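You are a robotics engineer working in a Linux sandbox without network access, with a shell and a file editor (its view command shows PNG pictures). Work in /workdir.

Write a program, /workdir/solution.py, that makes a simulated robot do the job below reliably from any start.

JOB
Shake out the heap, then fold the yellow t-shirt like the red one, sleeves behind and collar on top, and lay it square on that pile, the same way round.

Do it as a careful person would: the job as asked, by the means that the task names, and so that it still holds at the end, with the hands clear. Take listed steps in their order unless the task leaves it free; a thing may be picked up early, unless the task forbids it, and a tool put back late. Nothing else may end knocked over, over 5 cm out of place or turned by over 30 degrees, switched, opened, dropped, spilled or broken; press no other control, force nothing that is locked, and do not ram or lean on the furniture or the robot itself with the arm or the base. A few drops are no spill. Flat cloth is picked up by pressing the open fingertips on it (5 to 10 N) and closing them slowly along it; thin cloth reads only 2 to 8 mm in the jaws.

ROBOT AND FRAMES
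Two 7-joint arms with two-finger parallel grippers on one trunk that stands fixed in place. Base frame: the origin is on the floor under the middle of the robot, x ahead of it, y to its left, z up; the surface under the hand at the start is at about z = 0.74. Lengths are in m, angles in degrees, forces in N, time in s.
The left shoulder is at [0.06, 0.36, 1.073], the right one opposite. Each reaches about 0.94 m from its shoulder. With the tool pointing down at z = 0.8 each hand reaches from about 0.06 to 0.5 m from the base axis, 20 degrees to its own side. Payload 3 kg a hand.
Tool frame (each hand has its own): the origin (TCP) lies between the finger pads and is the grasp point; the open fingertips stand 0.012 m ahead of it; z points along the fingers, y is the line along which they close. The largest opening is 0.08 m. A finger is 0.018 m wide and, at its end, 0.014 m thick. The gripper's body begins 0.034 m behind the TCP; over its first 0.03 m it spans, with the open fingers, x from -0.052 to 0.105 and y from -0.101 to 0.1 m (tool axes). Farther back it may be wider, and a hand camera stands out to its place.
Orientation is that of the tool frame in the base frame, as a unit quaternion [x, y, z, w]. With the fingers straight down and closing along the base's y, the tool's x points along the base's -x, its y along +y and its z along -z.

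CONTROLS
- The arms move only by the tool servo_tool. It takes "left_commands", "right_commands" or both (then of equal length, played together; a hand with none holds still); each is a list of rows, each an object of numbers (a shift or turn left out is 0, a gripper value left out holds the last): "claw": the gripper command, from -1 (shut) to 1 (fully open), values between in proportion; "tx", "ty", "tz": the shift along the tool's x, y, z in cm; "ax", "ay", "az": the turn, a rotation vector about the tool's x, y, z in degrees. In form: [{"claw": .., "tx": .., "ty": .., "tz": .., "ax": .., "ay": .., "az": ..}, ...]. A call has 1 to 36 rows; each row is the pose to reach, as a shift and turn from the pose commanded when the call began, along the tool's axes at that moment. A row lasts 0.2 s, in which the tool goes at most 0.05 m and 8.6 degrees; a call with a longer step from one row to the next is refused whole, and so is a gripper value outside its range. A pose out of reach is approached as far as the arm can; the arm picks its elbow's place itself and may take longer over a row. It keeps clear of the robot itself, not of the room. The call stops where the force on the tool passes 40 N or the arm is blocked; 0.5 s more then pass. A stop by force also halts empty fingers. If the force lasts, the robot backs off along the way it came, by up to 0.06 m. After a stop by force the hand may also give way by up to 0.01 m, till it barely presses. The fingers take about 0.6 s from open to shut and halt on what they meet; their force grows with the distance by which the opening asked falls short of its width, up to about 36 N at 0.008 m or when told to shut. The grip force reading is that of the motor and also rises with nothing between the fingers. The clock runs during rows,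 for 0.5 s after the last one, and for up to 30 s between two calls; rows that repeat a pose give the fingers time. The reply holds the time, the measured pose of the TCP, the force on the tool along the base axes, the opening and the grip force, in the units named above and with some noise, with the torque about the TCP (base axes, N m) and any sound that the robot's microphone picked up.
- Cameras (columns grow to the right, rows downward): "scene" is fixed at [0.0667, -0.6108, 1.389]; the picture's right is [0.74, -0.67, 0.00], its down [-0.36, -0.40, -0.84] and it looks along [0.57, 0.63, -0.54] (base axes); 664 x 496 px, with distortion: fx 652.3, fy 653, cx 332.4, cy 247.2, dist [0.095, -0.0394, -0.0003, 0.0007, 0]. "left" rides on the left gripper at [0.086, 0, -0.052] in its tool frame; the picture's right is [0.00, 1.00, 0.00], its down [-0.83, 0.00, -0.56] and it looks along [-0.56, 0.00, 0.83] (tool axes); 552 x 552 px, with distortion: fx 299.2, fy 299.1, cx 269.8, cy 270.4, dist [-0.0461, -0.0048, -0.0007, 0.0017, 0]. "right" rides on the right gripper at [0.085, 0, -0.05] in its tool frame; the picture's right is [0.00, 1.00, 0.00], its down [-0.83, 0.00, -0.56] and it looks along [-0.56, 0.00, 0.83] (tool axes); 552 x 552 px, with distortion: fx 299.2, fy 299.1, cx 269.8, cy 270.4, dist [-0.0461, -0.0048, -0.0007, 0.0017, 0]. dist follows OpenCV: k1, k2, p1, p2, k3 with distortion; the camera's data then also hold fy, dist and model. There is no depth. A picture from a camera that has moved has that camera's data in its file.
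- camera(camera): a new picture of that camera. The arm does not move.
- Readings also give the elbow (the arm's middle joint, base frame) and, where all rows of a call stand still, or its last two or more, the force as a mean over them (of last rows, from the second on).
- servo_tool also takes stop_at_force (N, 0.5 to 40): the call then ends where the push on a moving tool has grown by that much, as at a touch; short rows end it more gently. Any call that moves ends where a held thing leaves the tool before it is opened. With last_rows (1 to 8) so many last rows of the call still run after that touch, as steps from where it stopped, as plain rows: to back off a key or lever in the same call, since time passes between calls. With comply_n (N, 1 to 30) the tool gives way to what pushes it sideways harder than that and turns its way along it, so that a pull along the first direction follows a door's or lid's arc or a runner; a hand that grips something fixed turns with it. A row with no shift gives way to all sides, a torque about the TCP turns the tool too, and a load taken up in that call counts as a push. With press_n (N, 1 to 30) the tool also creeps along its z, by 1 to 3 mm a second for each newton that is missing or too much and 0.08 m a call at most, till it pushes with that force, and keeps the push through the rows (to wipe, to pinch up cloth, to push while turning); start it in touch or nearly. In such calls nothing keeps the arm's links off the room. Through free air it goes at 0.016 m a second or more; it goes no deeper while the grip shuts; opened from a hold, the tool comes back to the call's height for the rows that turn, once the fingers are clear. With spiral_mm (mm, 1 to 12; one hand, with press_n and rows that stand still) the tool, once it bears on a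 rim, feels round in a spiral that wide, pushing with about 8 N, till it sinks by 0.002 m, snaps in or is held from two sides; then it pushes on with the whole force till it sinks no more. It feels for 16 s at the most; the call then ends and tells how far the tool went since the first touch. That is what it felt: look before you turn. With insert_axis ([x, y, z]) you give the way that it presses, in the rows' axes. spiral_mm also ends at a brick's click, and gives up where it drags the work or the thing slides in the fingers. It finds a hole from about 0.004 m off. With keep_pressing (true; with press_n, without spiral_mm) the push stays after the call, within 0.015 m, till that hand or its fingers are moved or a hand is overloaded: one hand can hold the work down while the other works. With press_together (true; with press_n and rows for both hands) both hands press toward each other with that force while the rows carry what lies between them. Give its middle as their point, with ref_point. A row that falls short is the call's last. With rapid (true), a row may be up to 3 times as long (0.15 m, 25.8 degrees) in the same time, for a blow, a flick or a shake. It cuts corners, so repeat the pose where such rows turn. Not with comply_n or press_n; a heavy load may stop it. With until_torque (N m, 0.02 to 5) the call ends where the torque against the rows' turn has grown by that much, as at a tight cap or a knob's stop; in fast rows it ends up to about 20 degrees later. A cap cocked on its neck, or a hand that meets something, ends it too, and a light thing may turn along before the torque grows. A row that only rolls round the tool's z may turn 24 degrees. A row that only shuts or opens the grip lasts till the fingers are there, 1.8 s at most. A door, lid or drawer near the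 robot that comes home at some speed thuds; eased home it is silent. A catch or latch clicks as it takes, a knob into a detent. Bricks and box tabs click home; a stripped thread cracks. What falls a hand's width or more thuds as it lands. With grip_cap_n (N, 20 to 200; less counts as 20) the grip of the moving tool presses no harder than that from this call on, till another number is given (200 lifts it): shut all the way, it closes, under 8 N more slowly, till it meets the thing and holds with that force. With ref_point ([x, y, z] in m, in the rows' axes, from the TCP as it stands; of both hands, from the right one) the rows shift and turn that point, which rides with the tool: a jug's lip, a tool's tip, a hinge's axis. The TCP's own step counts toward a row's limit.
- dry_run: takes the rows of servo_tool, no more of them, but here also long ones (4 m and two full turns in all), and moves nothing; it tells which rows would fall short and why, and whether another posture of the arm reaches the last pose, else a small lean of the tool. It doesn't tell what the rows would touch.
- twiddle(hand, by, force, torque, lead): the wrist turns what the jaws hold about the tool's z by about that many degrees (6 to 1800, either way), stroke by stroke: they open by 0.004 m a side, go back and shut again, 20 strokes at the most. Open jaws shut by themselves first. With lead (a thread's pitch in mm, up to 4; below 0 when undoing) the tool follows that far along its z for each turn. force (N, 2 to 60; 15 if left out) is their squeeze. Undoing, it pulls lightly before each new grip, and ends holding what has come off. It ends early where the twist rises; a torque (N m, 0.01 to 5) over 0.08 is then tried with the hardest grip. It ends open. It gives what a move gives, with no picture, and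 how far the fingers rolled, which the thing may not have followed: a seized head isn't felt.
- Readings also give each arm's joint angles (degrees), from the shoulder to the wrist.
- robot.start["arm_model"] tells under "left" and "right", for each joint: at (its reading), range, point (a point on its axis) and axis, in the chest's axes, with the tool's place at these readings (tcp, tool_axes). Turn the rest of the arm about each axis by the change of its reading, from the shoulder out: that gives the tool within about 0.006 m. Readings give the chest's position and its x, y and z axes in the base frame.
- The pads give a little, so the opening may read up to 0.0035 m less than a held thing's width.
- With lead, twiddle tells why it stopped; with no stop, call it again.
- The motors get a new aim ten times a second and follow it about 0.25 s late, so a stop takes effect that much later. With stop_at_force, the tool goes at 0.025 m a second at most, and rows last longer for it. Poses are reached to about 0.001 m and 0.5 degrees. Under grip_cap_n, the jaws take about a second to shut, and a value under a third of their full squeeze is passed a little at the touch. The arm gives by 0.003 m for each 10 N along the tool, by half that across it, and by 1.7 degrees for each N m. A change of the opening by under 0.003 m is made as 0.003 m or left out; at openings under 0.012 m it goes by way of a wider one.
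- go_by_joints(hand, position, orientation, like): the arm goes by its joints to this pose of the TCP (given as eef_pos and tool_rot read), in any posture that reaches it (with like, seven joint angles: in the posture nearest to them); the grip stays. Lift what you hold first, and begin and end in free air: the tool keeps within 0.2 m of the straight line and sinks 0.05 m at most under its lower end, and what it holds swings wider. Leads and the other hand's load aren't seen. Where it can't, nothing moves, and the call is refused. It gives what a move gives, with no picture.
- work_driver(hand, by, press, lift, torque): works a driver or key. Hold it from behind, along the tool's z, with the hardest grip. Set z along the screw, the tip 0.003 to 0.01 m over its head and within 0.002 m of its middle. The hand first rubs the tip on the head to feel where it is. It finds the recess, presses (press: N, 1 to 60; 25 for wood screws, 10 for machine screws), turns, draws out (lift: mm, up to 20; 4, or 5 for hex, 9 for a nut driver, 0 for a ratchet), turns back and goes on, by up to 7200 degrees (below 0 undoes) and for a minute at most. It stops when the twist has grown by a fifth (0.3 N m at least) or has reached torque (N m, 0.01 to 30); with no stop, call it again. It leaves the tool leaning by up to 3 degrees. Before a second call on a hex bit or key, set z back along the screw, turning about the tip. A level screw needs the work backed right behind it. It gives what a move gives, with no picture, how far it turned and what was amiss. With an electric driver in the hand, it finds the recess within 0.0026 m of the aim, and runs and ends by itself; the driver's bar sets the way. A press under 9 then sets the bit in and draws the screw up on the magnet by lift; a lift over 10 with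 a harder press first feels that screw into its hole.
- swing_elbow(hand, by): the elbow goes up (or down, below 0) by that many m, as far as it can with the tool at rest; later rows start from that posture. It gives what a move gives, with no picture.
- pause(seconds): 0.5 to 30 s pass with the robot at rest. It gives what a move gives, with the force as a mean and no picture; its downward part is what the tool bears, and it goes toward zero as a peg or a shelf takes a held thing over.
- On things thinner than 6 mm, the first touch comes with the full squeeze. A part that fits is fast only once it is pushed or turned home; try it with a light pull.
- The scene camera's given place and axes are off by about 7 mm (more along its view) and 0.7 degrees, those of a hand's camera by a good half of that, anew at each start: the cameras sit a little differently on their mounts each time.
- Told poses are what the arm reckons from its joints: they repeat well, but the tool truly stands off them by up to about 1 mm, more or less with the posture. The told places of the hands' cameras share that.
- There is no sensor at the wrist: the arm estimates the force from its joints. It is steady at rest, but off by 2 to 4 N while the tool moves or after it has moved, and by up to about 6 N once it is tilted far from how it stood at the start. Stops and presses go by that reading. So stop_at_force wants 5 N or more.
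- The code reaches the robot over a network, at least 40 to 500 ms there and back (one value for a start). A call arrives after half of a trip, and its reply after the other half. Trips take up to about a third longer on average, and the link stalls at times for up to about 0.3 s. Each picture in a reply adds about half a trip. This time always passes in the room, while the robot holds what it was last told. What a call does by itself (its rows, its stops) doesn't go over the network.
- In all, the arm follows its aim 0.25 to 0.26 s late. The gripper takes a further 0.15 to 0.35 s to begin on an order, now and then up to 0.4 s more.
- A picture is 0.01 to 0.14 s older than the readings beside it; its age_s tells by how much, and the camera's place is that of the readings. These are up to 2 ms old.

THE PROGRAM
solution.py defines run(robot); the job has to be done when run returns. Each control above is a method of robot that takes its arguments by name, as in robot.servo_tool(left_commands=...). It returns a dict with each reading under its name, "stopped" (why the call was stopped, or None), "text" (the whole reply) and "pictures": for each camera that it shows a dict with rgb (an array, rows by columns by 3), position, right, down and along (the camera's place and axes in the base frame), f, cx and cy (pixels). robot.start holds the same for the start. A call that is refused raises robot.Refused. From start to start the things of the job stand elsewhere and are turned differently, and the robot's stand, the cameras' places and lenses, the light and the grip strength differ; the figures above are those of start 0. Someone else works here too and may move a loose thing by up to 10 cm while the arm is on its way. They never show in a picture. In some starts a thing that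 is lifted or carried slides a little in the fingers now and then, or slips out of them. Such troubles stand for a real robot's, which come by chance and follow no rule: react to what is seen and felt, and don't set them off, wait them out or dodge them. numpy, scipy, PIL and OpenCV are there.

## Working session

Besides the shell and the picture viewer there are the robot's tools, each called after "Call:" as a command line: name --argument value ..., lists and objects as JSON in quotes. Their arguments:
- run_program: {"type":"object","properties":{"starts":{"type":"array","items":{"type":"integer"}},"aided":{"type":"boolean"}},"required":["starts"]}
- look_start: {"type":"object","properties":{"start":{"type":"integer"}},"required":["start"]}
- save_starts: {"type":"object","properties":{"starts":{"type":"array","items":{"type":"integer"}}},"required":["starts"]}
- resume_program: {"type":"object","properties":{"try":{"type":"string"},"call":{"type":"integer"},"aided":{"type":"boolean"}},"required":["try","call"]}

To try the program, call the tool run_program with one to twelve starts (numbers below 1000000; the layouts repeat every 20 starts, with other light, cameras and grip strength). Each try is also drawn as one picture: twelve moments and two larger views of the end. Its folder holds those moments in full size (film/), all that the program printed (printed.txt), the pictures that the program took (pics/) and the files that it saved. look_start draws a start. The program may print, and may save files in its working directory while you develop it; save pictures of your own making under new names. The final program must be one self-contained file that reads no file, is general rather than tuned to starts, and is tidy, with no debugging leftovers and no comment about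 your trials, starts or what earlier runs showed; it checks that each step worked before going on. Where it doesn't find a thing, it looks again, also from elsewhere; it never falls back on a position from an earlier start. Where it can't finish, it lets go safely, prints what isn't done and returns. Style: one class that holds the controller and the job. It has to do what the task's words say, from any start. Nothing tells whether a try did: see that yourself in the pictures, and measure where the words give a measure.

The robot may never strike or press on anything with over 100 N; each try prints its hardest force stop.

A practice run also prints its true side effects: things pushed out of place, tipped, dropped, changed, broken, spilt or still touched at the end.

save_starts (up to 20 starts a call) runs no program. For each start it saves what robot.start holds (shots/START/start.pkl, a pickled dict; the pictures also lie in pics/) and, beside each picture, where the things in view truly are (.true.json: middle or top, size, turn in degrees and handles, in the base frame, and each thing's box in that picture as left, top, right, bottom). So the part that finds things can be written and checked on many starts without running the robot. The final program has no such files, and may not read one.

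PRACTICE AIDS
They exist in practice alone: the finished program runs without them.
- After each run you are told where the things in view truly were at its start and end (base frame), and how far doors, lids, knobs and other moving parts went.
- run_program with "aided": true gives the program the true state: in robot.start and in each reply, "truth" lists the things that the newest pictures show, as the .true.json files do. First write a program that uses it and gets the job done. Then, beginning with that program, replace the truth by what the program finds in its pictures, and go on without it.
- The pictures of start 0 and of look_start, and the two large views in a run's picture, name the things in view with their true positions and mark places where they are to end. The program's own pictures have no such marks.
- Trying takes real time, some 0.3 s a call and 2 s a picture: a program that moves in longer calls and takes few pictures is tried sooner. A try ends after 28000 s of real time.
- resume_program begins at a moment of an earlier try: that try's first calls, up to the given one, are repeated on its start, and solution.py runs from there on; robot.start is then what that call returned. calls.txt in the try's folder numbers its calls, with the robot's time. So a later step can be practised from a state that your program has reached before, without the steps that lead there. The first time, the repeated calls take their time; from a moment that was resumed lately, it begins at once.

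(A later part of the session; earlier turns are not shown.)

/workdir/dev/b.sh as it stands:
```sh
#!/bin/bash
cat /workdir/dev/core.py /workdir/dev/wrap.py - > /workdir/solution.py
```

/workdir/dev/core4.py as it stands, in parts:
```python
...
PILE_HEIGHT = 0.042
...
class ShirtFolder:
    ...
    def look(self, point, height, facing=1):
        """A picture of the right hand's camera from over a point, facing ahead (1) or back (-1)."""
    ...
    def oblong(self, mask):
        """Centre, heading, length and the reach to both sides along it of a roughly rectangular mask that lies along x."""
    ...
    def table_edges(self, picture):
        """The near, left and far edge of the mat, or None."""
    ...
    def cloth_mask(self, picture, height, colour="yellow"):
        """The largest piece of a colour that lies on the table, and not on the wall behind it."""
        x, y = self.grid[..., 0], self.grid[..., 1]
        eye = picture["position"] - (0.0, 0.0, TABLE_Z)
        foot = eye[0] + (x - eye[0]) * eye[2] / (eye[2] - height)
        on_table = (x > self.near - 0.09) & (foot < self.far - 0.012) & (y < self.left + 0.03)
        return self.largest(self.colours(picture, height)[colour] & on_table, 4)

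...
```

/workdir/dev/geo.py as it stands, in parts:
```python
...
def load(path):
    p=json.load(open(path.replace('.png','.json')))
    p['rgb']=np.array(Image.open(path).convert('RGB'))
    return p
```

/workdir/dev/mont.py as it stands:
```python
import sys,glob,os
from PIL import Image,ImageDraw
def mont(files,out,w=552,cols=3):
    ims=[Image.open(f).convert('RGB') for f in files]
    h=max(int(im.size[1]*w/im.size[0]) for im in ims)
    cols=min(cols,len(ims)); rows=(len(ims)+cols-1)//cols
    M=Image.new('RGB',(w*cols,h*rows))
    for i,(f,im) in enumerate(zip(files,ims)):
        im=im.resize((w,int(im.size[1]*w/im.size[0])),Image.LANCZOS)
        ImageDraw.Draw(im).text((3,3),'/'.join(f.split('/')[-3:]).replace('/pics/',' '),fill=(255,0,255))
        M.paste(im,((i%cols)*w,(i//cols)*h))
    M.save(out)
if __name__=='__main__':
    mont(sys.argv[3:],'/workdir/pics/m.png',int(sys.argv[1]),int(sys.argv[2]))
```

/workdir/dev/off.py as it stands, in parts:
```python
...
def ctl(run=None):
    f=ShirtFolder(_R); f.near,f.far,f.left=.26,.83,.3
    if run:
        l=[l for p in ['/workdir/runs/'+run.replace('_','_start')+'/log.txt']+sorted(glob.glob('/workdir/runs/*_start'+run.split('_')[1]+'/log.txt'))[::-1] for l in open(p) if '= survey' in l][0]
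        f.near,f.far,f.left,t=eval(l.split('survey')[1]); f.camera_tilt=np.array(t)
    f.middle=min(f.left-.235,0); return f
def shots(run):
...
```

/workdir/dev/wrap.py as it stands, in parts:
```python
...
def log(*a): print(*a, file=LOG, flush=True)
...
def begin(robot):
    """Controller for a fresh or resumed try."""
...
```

Call:
resume_program --try "029_start72" --call 100 --aided true

```text
start 72: the program ran to its end; ended at 257 s after 10 calls; force stops 0; side effects: none; picture: runs/034_start72/film.png
truly, at the start (base frame, m): yellow t-shirt middle [0.474, -0.149, 0.772], its own corners (two of the hem, then the upper outer ends) [[0.553, -0.144, 0.741], [0.481, -0.154, 0.741], [0.425, -0.051, 0.741], [0.529, -0.226, 0.741]], the middle of its top edge [0.39, -0.127, 0.745], 20% lying open; folded red t-shirt middle [0.448, -0.468, 0.771], turned -93.0 degrees; folded blue t-shirt middle [0.458, -0.468, 0.75], turned -96.0 degrees; green washing tub middle [0.726, -0.511, 0.782], turned -88.0 degrees
truly, at the end (base frame, m): yellow t-shirt middle [0.64, -0.002, 0.755], its own corners (two of the hem, then the upper outer ends) [[0.688, 0.015, 0.752], [0.704, -0.036, 0.747], [0.647, -0.039, 0.745], [0.684, 0.001, 0.763]], the middle of its top edge [0.762, -0.008, 0.742], 29% lying open
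truly, parts that move: light switch rocker turns from -7 (shut) to 7 (open) degrees: 7 at the start, 7 to 7 on the way, 7 at the end
```

```bash
cd /workdir; grep -v CAM runs/034_start72/log.txt | cut -c1-220; P=runs/034_start72/pics; python dev/mont.py 480 4 $P/*_left.png $P/*_right.png
```

```text
1 pinch t=237.8 r=8 L[0.322,0.081,0.772] F[0.0,-0.2,0.2] g41.0 j40,53 R[0.316,-0.06,0.774] F[0.9,0.0,0.0] g41.0 j-17,-79 
2 pinch t=239.1 r=18 L[0.32,0.08,0.76] F[0.3,0.5,-0.4] g41.0 j37,55 R[0.318,-0.059,0.759] F[0.6,0.8,0.8] g41.0 j-14,-83 
3 pinch t=243.6 r=56 L[0.339,0.079,0.756] F[-2.9,-0.8,5.6] g2.2 j37,52 R[0.335,-0.059,0.757] F[-3.4,-0.1,9.1] g4.3 j-14,-81 
4  t=247.6 r=89 L[0.723,0.076,0.769] F[0.1,0.1,1.1] g2.1 j32,25 R[0.72,-0.07,0.771] F[0.7,0.9,0.9] g4.3 j-14,-49 
6  t=251.0 r=120 L[0.739,0.058,0.889] F[-0.1,0.2,0.6] g24.1 j21,37 R[0.74,-0.056,0.892] F[0.3,0.2,-0.2] g24.3 j-27,-45 
9 look/see_shirt t=255.7 r=134 L[0.379,0.42,1.099] F[-0.3,-0.5,0.3] g79.6 j3,-9 R[0.501,-0.04,1.229] F[0.6,0.2,0.1] g80.0 j-30,-6 
```

View /workdir/pics/m.png

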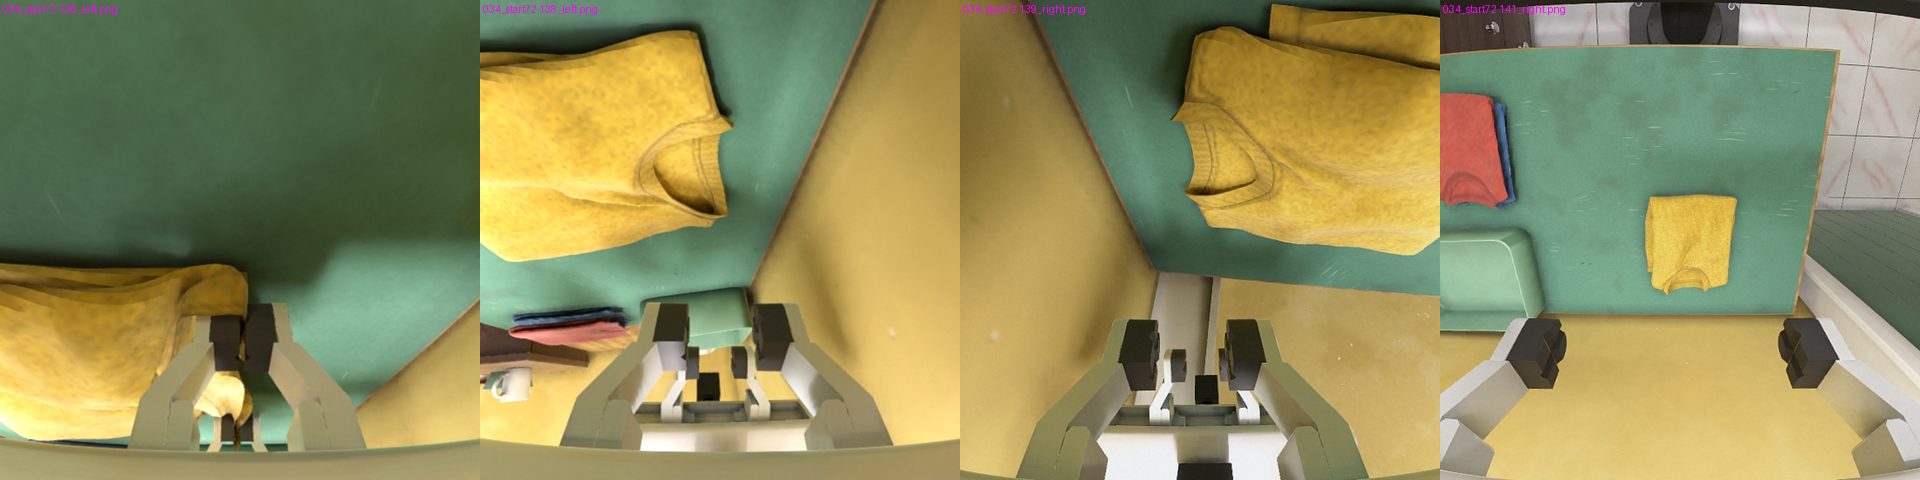

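```bash
cd /workdir
dev/b.sh <<'E'
def run(robot):
    import os
    px, f = begin(robot); log('cwd', os.getcwd())
    x, y = 0.45, -0.10
    for point, facing in (((x - .07, y), -1), ((x + .07, y), 1), ((x - .07, y + .16), 1), ((x + .07, y + .18), 1)):
        p = f.look(point, 0.49, facing); log('edges', p['position'], f.table_edges(p))
    f.look((0.47, -0.52), 0.36)
E
```

```text
(no output)
```

Call:
run_program --starts '[62,63,66,68,69,70,71,72,74,75,78,79]' --aided true

```text
start 62: the program ran to its end; ended at 13 s after 10 calls; force stops 0; side effects: none; picture: runs/035_start62/film.png
truly, at the start (base frame, m): yellow t-shirt middle [0.48, -0.081, 0.772], its own corners (two of the hem, then the upper outer ends) [[0.401, -0.085, 0.741], [0.473, -0.076, 0.741], [0.529, -0.179, 0.741], [0.425, -0.004, 0.741]], the middle of its top edge [0.564, -0.102, 0.745], 20% lying open; folded red t-shirt middle [0.439, -0.422, 0.771], turned -76.0 degrees; folded blue t-shirt middle [0.449, -0.409, 0.75], turned -78.0 degrees; green washing tub middle [0.728, -0.49, 0.782], turned -89.0 degrees
truly, at the end (base frame, m): yellow t-shirt middle [0.48, -0.081, 0.772], its own corners (two of the hem, then the upper outer ends) [[0.401, -0.085, 0.741], [0.473, -0.076, 0.741], [0.529, -0.179, 0.741], [0.425, -0.004, 0.741]], the middle of its top edge [0.564, -0.102, 0.745], 20% lying open; folded red t-shirt middle [0.439, -0.422, 0.771], turned -76.0 degrees; folded blue t-shirt middle [0.449, -0.409, 0.75], turned -78.0 degrees; green washing tub middle [0.728, -0.49, 0.782], turned -89.0 degrees

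start 63: the program ran to its end; ended at 14 s after 10 calls; force stops 0; side effects: none; picture: runs/035_start63/film.png
truly, at the start (base frame, m): yellow t-shirt middle [0.48, -0.131, 0.772], its own corners (two of the hem, then the upper outer ends) [[0.401, -0.135, 0.741], [0.473, -0.126, 0.741], [0.53, -0.229, 0.741], [0.425, -0.054, 0.741]], the middle of its top edge [0.564, -0.152, 0.745], 20% lying open; folded red t-shirt middle [0.417, -0.557, 0.771], turned -100.0 degrees; folded blue t-shirt middle [0.426, -0.559, 0.75], turned -103.0 degrees; green washing tub middle [0.727, -0.562, 0.782], turned -89.0 degrees
truly, at the end (base frame, m): yellow t-shirt middle [0.48, -0.131, 0.772], its own corners (two of the hem, then the upper outer ends) [[0.401, -0.135, 0.741], [0.473, -0.126, 0.741], [0.53, -0.229, 0.741], [0.425, -0.054, 0.741]], the middle of its top edge [0.564, -0.152, 0.745], 20% lying open; folded red t-shirt middle [0.417, -0.557, 0.771], turned -100.0 degrees; folded blue t-shirt middle [0.426, -0.559, 0.75], turned -103.0 degrees; green washing tub middle [0.727, -0.562, 0.782], turned -89.0 degrees

start 66: the program ran to its end; ended at 14 s after 10 calls; force stops 0; side effects: none; picture: runs/035_start66/film.png
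truly, at the start (base frame, m): yellow t-shirt middle [0.48, -0.131, 0.772], its own corners (two of the hem, then the upper outer ends) [[0.401, -0.135, 0.741], [0.473, -0.126, 0.741], [0.53, -0.229, 0.741], [0.425, -0.054, 0.741]], the middle of its top edge [0.564, -0.152, 0.745], 20% lying open; folded red t-shirt middle [0.422, -0.449, 0.771], turned -87.0 degrees; light switch rocker middle [0.833, 0.1, 1.193], turned to 7.0 degrees (shut -7.0, open 7.0); folded blue t-shirt middle [0.433, -0.444, 0.75], turned -90.0 degrees; green washing tub middle [0.722, -0.531, 0.782], turned -86.0 degrees
truly, at the end (base frame, m): yellow t-shirt middle [0.48, -0.131, 0.772], its own corners (two of the hem, then the upper outer ends) [[0.401, -0.135, 0.741], [0.473, -0.126, 0.741], [0.53, -0.229, 0.741], [0.425, -0.054, 0.741]], the middle of its top edge [0.564, -0.152, 0.745], 20% lying open; folded red t-shirt middle [0.422, -0.449, 0.771], turned -87.0 degrees; folded blue t-shirt middle [0.433, -0.444, 0.75], turned -90.0 degrees; green washing tub middle [0.722, -0.531, 0.782], turned -86.0 degrees
truly, parts that move: light switch rocker turns from -7 (shut) to 7 (open) degrees: 7 at the start, 7 to 7 on the way, 7 at the end

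start 68: the program ran to its end; ended at 16 s after 10 calls; force stops 0; side effects: none; picture: runs/035_start68/film.png
truly, at the start (base frame, m): yellow t-shirt middle [0.474, -0.199, 0.772], its own corners (two of the hem, then the upper outer ends) [[0.553, -0.194, 0.741], [0.481, -0.204, 0.741], [0.425, -0.101, 0.741], [0.529, -0.276, 0.741]], the middle of its top edge [0.39, -0.177, 0.745], 20% lying open; folded red t-shirt middle [0.414, -0.604, 0.771], turned -79.0 degrees; folded blue t-shirt middle [0.425, -0.592, 0.75], turned -82.0 degrees
truly, at the end (base frame, m): yellow t-shirt middle [0.474, -0.199, 0.772], its own corners (two of the hem, then the upper outer ends) [[0.553, -0.194, 0.741], [0.481, -0.204, 0.741], [0.425, -0.101, 0.741], [0.529, -0.276, 0.741]], the middle of its top edge [0.39, -0.177, 0.745], 20% lying open; folded red t-shirt middle [0.414, -0.604, 0.771], turned -79.0 degrees; folded blue t-shirt middle [0.425, -0.592, 0.75], turned -82.0 degrees; green washing tub middle [0.722, -0.561, 0.782], turned -89.0 degrees

start 69: the program ran to its end; ended at 13 s after 10 calls; force stops 0; side effects: none; picture: runs/035_start69/film.png
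truly, at the start (base frame, m): yellow t-shirt middle [0.48, -0.131, 0.772], its own corners (two of the hem, then the upper outer ends) [[0.401, -0.135, 0.741], [0.473, -0.126, 0.741], [0.53, -0.229, 0.741], [0.425, -0.054, 0.741]], the middle of its top edge [0.564, -0.152, 0.745], 20% lying open; folded red t-shirt middle [0.424, -0.566, 0.771], turned -82.0 degrees; folded blue t-shirt middle [0.436, -0.556, 0.75], turned -85.0 degrees
truly, at the end (base frame, m): yellow t-shirt middle [0.48, -0.131, 0.772], its own corners (two of the hem, then the upper outer ends) [[0.401, -0.135, 0.741], [0.473, -0.126, 0.741], [0.53, -0.229, 0.741], [0.425, -0.054, 0.741]], the middle of its top edge [0.564, -0.152, 0.745], 20% lying open; folded red t-shirt middle [0.424, -0.566, 0.771], turned -82.0 degrees; folded blue t-shirt middle [0.436, -0.556, 0.75], turned -85.0 degrees; green washing tub middle [0.716, -0.537, 0.782], turned -92.0 degrees

start 70: the program ran to its end; ended at 15 s after 10 calls; force stops 0; side effects: none; picture: runs/035_start70/film.png
truly, at the start (base frame, m): yellow t-shirt middle [0.474, -0.099, 0.772], its own corners (two of the hem, then the upper outer ends) [[0.553, -0.094, 0.741], [0.481, -0.104, 0.741], [0.425, -0.001, 0.741], [0.529, -0.176, 0.741]], the middle of its top edge [0.39, -0.077, 0.745], 20% lying open; folded red t-shirt middle [0.432, -0.51, 0.771], turned -79.0 degrees; folded blue t-shirt middle [0.443, -0.498, 0.75], turned -81.0 degrees; green washing tub middle [0.712, -0.481, 0.782], turned -89.0 degrees
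truly, at the end (base frame, m): yellow t-shirt middle [0.474, -0.099, 0.772], its own corners (two of the hem, then the upper outer ends) [[0.553, -0.094, 0.741], [0.481, -0.104, 0.741], [0.425, -0.001, 0.741], [0.529, -0.176, 0.741]], the middle of its top edge [0.39, -0.077, 0.745], 20% lying open; folded red t-shirt middle [0.432, -0.51, 0.771], turned -79.0 degrees; folded blue t-shirt middle [0.443, -0.498, 0.75], turned -81.0 degrees; green washing tub middle [0.712, -0.481, 0.782], turned -89.0 degrees

start 71: the program ran to its end; ended at 16 s after 10 calls; force stops 0; side effects: none; picture: runs/035_start71/film.png
truly, at the start (base frame, m): yellow t-shirt middle [0.474, -0.149, 0.772], its own corners (two of the hem, then the upper outer ends) [[0.553, -0.144, 0.741], [0.481, -0.154, 0.741], [0.425, -0.051, 0.741], [0.529, -0.226, 0.741]], the middle of its top edge [0.39, -0.127, 0.745], 20% lying open; folded red t-shirt middle [0.428, -0.581, 0.771], turned -76.0 degrees; folded blue t-shirt middle [0.438, -0.568, 0.75], turned -79.0 degrees; green washing tub middle [0.72, -0.579, 0.782], turned -89.0 degrees
truly, at the end (base frame, m): yellow t-shirt middle [0.474, -0.149, 0.772], its own corners (two of the hem, then the upper outer ends) [[0.553, -0.144, 0.741], [0.481, -0.154, 0.741], [0.425, -0.051, 0.741], [0.529, -0.226, 0.741]], the middle of its top edge [0.39, -0.127, 0.745], 20% lying open; folded red t-shirt middle [0.428, -0.581, 0.771], turned -76.0 degrees; folded blue t-shirt middle [0.438, -0.568, 0.75], turned -79.0 degrees; green washing tub middle [0.72, -0.579, 0.782], turned -89.0 degrees

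start 72: the program ran to its end; ended at 17 s after 10 calls; force stops 0; side effects: none; picture: runs/035_start72/film.png
truly, at the start (base frame, m): yellow t-shirt middle [0.474, -0.149, 0.772], its own corners (two of the hem, then the upper outer ends) [[0.553, -0.144, 0.741], [0.481, -0.154, 0.741], [0.425, -0.051, 0.741], [0.529, -0.226, 0.741]], the middle of its top edge [0.39, -0.127, 0.745], 20% lying open; folded red t-shirt middle [0.448, -0.468, 0.771], turned -93.0 degrees; folded blue t-shirt middle [0.458, -0.468, 0.75], turned -96.0 degrees; green washing tub middle [0.726, -0.511, 0.782], turned -88.0 degrees
truly, at the end (base frame, m): yellow t-shirt middle [0.474, -0.149, 0.772], its own corners (two of the hem, then the upper outer ends) [[0.553, -0.144, 0.741], [0.481, -0.154, 0.741], [0.425, -0.051, 0.741], [0.529, -0.226, 0.741]], the middle of its top edge [0.39, -0.127, 0.745], 20% lying open; folded red t-shirt middle [0.448, -0.468, 0.771], turned -93.0 degrees; folded blue t-shirt middle [0.458, -0.468, 0.75], turned -96.0 degrees; green washing tub middle [0.726, -0.511, 0.782], turned -88.0 degrees

start 74: the program ran to its end; ended at 14 s after 10 calls; force stops 0; side effects: none; picture: runs/035_start74/film.png
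truly, at the start (base frame, m): yellow t-shirt middle [0.48, -0.131, 0.772], its own corners (two of the hem, then the upper outer ends) [[0.401, -0.135, 0.741], [0.473, -0.126, 0.741], [0.53, -0.229, 0.741], [0.425, -0.054, 0.741]], the middle of its top edge [0.564, -0.152, 0.745], 20% lying open; folded red t-shirt middle [0.412, -0.573, 0.771], turned -99.0 degrees; folded blue t-shirt middle [0.422, -0.576, 0.75], turned -101.0 degrees
truly, at the end (base frame, m): yellow t-shirt middle [0.48, -0.131, 0.772], its own corners (two of the hem, then the upper outer ends) [[0.401, -0.135, 0.741], [0.473, -0.126, 0.741], [0.53, -0.229, 0.741], [0.425, -0.054, 0.741]], the middle of its top edge [0.564, -0.152, 0.745], 20% lying open; folded red t-shirt middle [0.412, -0.573, 0.771], turned -99.0 degrees; folded blue t-shirt middle [0.422, -0.576, 0.75], turned -101.0 degrees; green washing tub middle [0.719, -0.531, 0.782], turned -89.0 degrees

start 75: the program ran to its end; ended at 14 s after 10 calls; force stops 0; side effects: none; picture: runs/035_start75/film.png
truly, at the start (base frame, m): yellow t-shirt middle [0.474, -0.199, 0.772], its own corners (two of the hem, then the upper outer ends) [[0.553, -0.194, 0.741], [0.481, -0.204, 0.741], [0.425, -0.101, 0.741], [0.529, -0.276, 0.741]], the middle of its top edge [0.39, -0.177, 0.745], 20% lying open; folded red t-shirt middle [0.451, -0.628, 0.771], turned -89.0 degrees; folded blue t-shirt middle [0.461, -0.624, 0.75], turned -91.0 degrees; green washing tub middle [0.727, -0.6, 0.782], turned -87.0 degrees
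truly, at the end (base frame, m): yellow t-shirt middle [0.474, -0.199, 0.772], its own corners (two of the hem, then the upper outer ends) [[0.553, -0.194, 0.741], [0.481, -0.204, 0.741], [0.425, -0.101, 0.741], [0.529, -0.276, 0.741]], the middle of its top edge [0.39, -0.177, 0.745], 20% lying open; folded red t-shirt middle [0.451, -0.628, 0.771], turned -89.0 degrees; folded blue t-shirt middle [0.461, -0.624, 0.75], turned -91.0 degrees; green washing tub middle [0.727, -0.6, 0.782], turned -87.0 degrees

start 78: the program ran to its end; ended at 13 s after 10 calls; force stops 0; side effects: none; picture: runs/035_start78/film.png
truly, at the start (base frame, m): yellow t-shirt middle [0.474, -0.149, 0.772], its own corners (two of the hem, then the upper outer ends) [[0.553, -0.144, 0.741], [0.481, -0.154, 0.741], [0.425, -0.051, 0.741], [0.529, -0.226, 0.741]], the middle of its top edge [0.39, -0.127, 0.745], 20% lying open; light switch rocker middle [0.833, 0.1, 1.193], turned to 7.0 degrees (shut -7.0, open 7.0); folded red t-shirt middle [0.422, -0.563, 0.771], turned -87.0 degrees; folded blue t-shirt middle [0.433, -0.557, 0.75], turned -90.0 degrees; green washing tub middle [0.72, -0.531, 0.782], turned -90.0 degrees
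truly, at the end (base frame, m): yellow t-shirt middle [0.474, -0.149, 0.772], its own corners (two of the hem, then the upper outer ends) [[0.553, -0.144, 0.741], [0.481, -0.154, 0.741], [0.425, -0.051, 0.741], [0.529, -0.226, 0.741]], the middle of its top edge [0.39, -0.127, 0.745], 20% lying open; folded red t-shirt middle [0.422, -0.563, 0.771], turned -87.0 degrees; folded blue t-shirt middle [0.433, -0.557, 0.75], turned -90.0 degrees; green washing tub middle [0.72, -0.531, 0.782], turned -90.0 degrees
truly, parts that move: light switch rocker turns from -7 (shut) to 7 (open) degrees: 7 at the start, 7 to 7 on the way, 7 at the end

start 79: the program ran to its end; ended at 14 s after 10 calls; force stops 0; side effects: none; picture: runs/035_start79/film.png
truly, at the start (base frame, m): yellow t-shirt middle [0.524, -0.199, 0.772], its own corners (two of the hem, then the upper outer ends) [[0.603, -0.194, 0.741], [0.531, -0.204, 0.741], [0.475, -0.101, 0.741], [0.579, -0.276, 0.741]], the middle of its top edge [0.44, -0.177, 0.745], 20% lying open; folded red t-shirt middle [0.482, -0.622, 0.771], turned -74.0 degrees; folded blue t-shirt middle [0.491, -0.61, 0.75], turned -77.0 degrees
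truly, at the end (base frame, m): yellow t-shirt middle [0.524, -0.199, 0.772], its own corners (two of the hem, then the upper outer ends) [[0.603, -0.194, 0.741], [0.531, -0.204, 0.741], [0.475, -0.101, 0.741], [0.579, -0.276, 0.741]], the middle of its top edge [0.44, -0.177, 0.745], 20% lying open; folded red t-shirt middle [0.482, -0.622, 0.771], turned -74.0 degrees; folded blue t-shirt middle [0.491, -0.61, 0.75], turned -77.0 degrees
```

```bash
cd /workdir; grep -h cwd runs/035_*/log.txt | head -3; for d in runs/035_*; do echo $d; grep edges $d/log.txt; done | head -30; grep -h -E "STOP|reach" runs/035_*/log.txt | cut -c1-200
```

```text
cwd /workdir/runs/035_start62
cwd /workdir/runs/035_start63
cwd /workdir/runs/035_start66
runs/035_start62
edges [ 0.4495 -0.1002  1.3023] [0.256      0.327375   0.70466667]
edges [ 0.45   -0.1006  1.3011] [0.26795833 0.31       0.852     ]
edges [0.3099 0.0598 1.3026] [0.268 0.308 0.856]
edges [0.4498 0.0804 1.302 ] [0.266 0.31  0.852]
runs/035_start63
edges [ 0.4499 -0.0991  1.3025] [0.26083333 0.276      0.704     ]
edges [ 0.4508 -0.1008  1.3017] [0.256      0.27       0.84370833]
edges [0.3088 0.0596 1.3021] [0.25933333 0.266      0.84529167]
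edges [0.4506 0.0804 1.3018] [0.256      0.266      0.84383333]
runs/035_start66
edges [ 0.4495 -0.1002  1.3018] [0.26316667 0.26       0.704125  ]
edges [ 0.4499 -0.1003  1.3026] [0.262 0.262 0.832]
edges [0.3097 0.0603 1.3017] [0.26       0.264      0.82970833]
edges [0.4503 0.0808 1.3025] [0.262   0.264   0.83075]
runs/035_start68
edges [ 0.4494 -0.0998  1.3017] [0.26466667 0.214      0.704     ]
edges [ 0.4505 -0.101   1.3023] [0.262    0.208    0.833125]
edges [0.309  0.0588 1.3027] [0.26166667 0.21       0.832     ]
edges [0.4505 0.0799 1.3019] [0.262    0.21     0.832125]
runs/035_start69
edges [ 0.4496 -0.0998  1.3017] [0.264625   0.26575    0.70320833]
edges [ 0.4498 -0.1004  1.3037] [0.262 0.268 0.842]
edges [0.3092 0.0597 1.3026] [0.262    0.266    0.840875]
edges [0.4494 0.0807 1.302 ] [0.262 0.266 0.84 ]
runs/035_start70
edges [ 0.4499 -0.1002  1.302 ] [0.262 0.302 0.704]
edges [ 0.4503 -0.1008  1.3025] [0.268      0.312      0.83783333]
edges [0.309  0.0587 1.3023] [0.266 0.314 0.836]
edges [0.45   0.0798 1.3022] [0.268 0.314 0.838]
```

```bash
cd /workdir && cat > /tmp/v.py <<'E'
import sys,re; sys.path.insert(0,'/workdir/dev')
from off import *
for d in sorted(glob.glob('/workdir/runs/035_start*')):
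    S=pickle.load(open(d+'/shots.pkl','rb')); F=[p for p in sorted(glob.glob(d+'/pics/*.png')) if '/000_' not in p]
    P=[]
    for s,p in zip(S,F):
        q={k:(np.array(v) if isinstance(v,list) else v) for k,v in s['pic'].items()}; q['rgb']=np.array(Image.open(p).convert('RGB')); P.append(q)
    f=ctl(); E=[f.table_edges(p) for p in P[:3]]; C=[p['position'][[0,1,0]] for p in P[:3]]
    h=.562; lever=[h+(e-c)**2/h for e,c in zip(E,C)]
    tilt=((E[1]-E[0])/(lever[0]+lever[1]))[[0,1,0]]
    a,b=E[1]-tilt*lever[1],E[2]-tilt*lever[2]; sh=C[2]-C[1]
    e=(a-b)@sh/(sh@sh)*h
    out=[]
    for ee in (0,e):
        p=dict(P[4]); p['position']=p['position']-np.r_[tilt[:2]*(p['position'][2]-.74),ee]
        f.near,f.left,f.far=a; t=f.oblong(f.cloth_mask(p,PILE_HEIGHT,'red')); out.append('%.3f x %.3f'%(t['length'],np.median(t['limits'].sum(1))))
    cor=C[1]+(a-C[1])*(1-e/h)
    print(d[-2:],'each',np.round((a-b)/sh*h*1000),'e %.0f'%(e*1000),'depth %.3f -> %.3f'%(a[2]-a[0],cor[2]-cor[0]),np.round(cor,3),out)
E
python /tmp/v.py
```

```text
62 each [ 2. 14.  7.] e 8 depth 0.582 -> 0.573 [0.265 0.313 0.838] ['0.213 x 0.172', '0.209 x 0.169']
63 each [12. 16. 10.] e 13 depth 0.589 -> 0.575 [0.263 0.264 0.838] ['0.217 x 0.177', '0.210 x 0.171']
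66 each [-8. -8. -8.] e -8 depth 0.570 -> 0.578 [0.26  0.266 0.838] ['0.207 x 0.169', '0.211 x 0.171']
68 each [-2. -5. -3.] e -3 depth 0.572 -> 0.575 [0.262 0.213 0.837] ['0.212 x 0.172', '0.213 x 0.174']
69 each [-0.  6. -3.] e 2 depth 0.580 -> 0.579 [0.264 0.266 0.843] ['0.213 x 0.173', '0.213 x 0.173']
70 each [ -7. -11. -12.] e -10 depth 0.569 -> 0.579 [0.262 0.314 0.841] ['0.206 x 0.168', '0.210 x 0.171']
71 each [ 2. -5. -8.] e -4 depth 0.574 -> 0.578 [0.262 0.267 0.84 ] ['0.210 x 0.172', '0.213 x 0.173']
72 each [ 6. 11. 15.] e 11 depth 0.584 -> 0.573 [0.265 0.262 0.837] ['0.211 x 0.172', '0.205 x 0.166']
74 each [-8.  2. -1.] e -2 depth 0.576 -> 0.578 [0.262 0.266 0.84 ] ['0.211 x 0.170', '0.211 x 0.172']
75 each [-8. -8. -8.] e -8 depth 0.566 -> 0.574 [0.263 0.214 0.837] ['0.203 x 0.164', '0.208 x 0.168']
78 each [ 5. 12. 12.] e 10 depth 0.586 -> 0.576 [0.263 0.264 0.84 ] ['0.212 x 0.173', '0.206 x 0.168']
79 each [ -8.  -8. -10.] e -8 depth 0.569 -> 0.578 [0.313 0.214 0.891] ['0.209 x 0.170', '0.215 x 0.173']
```

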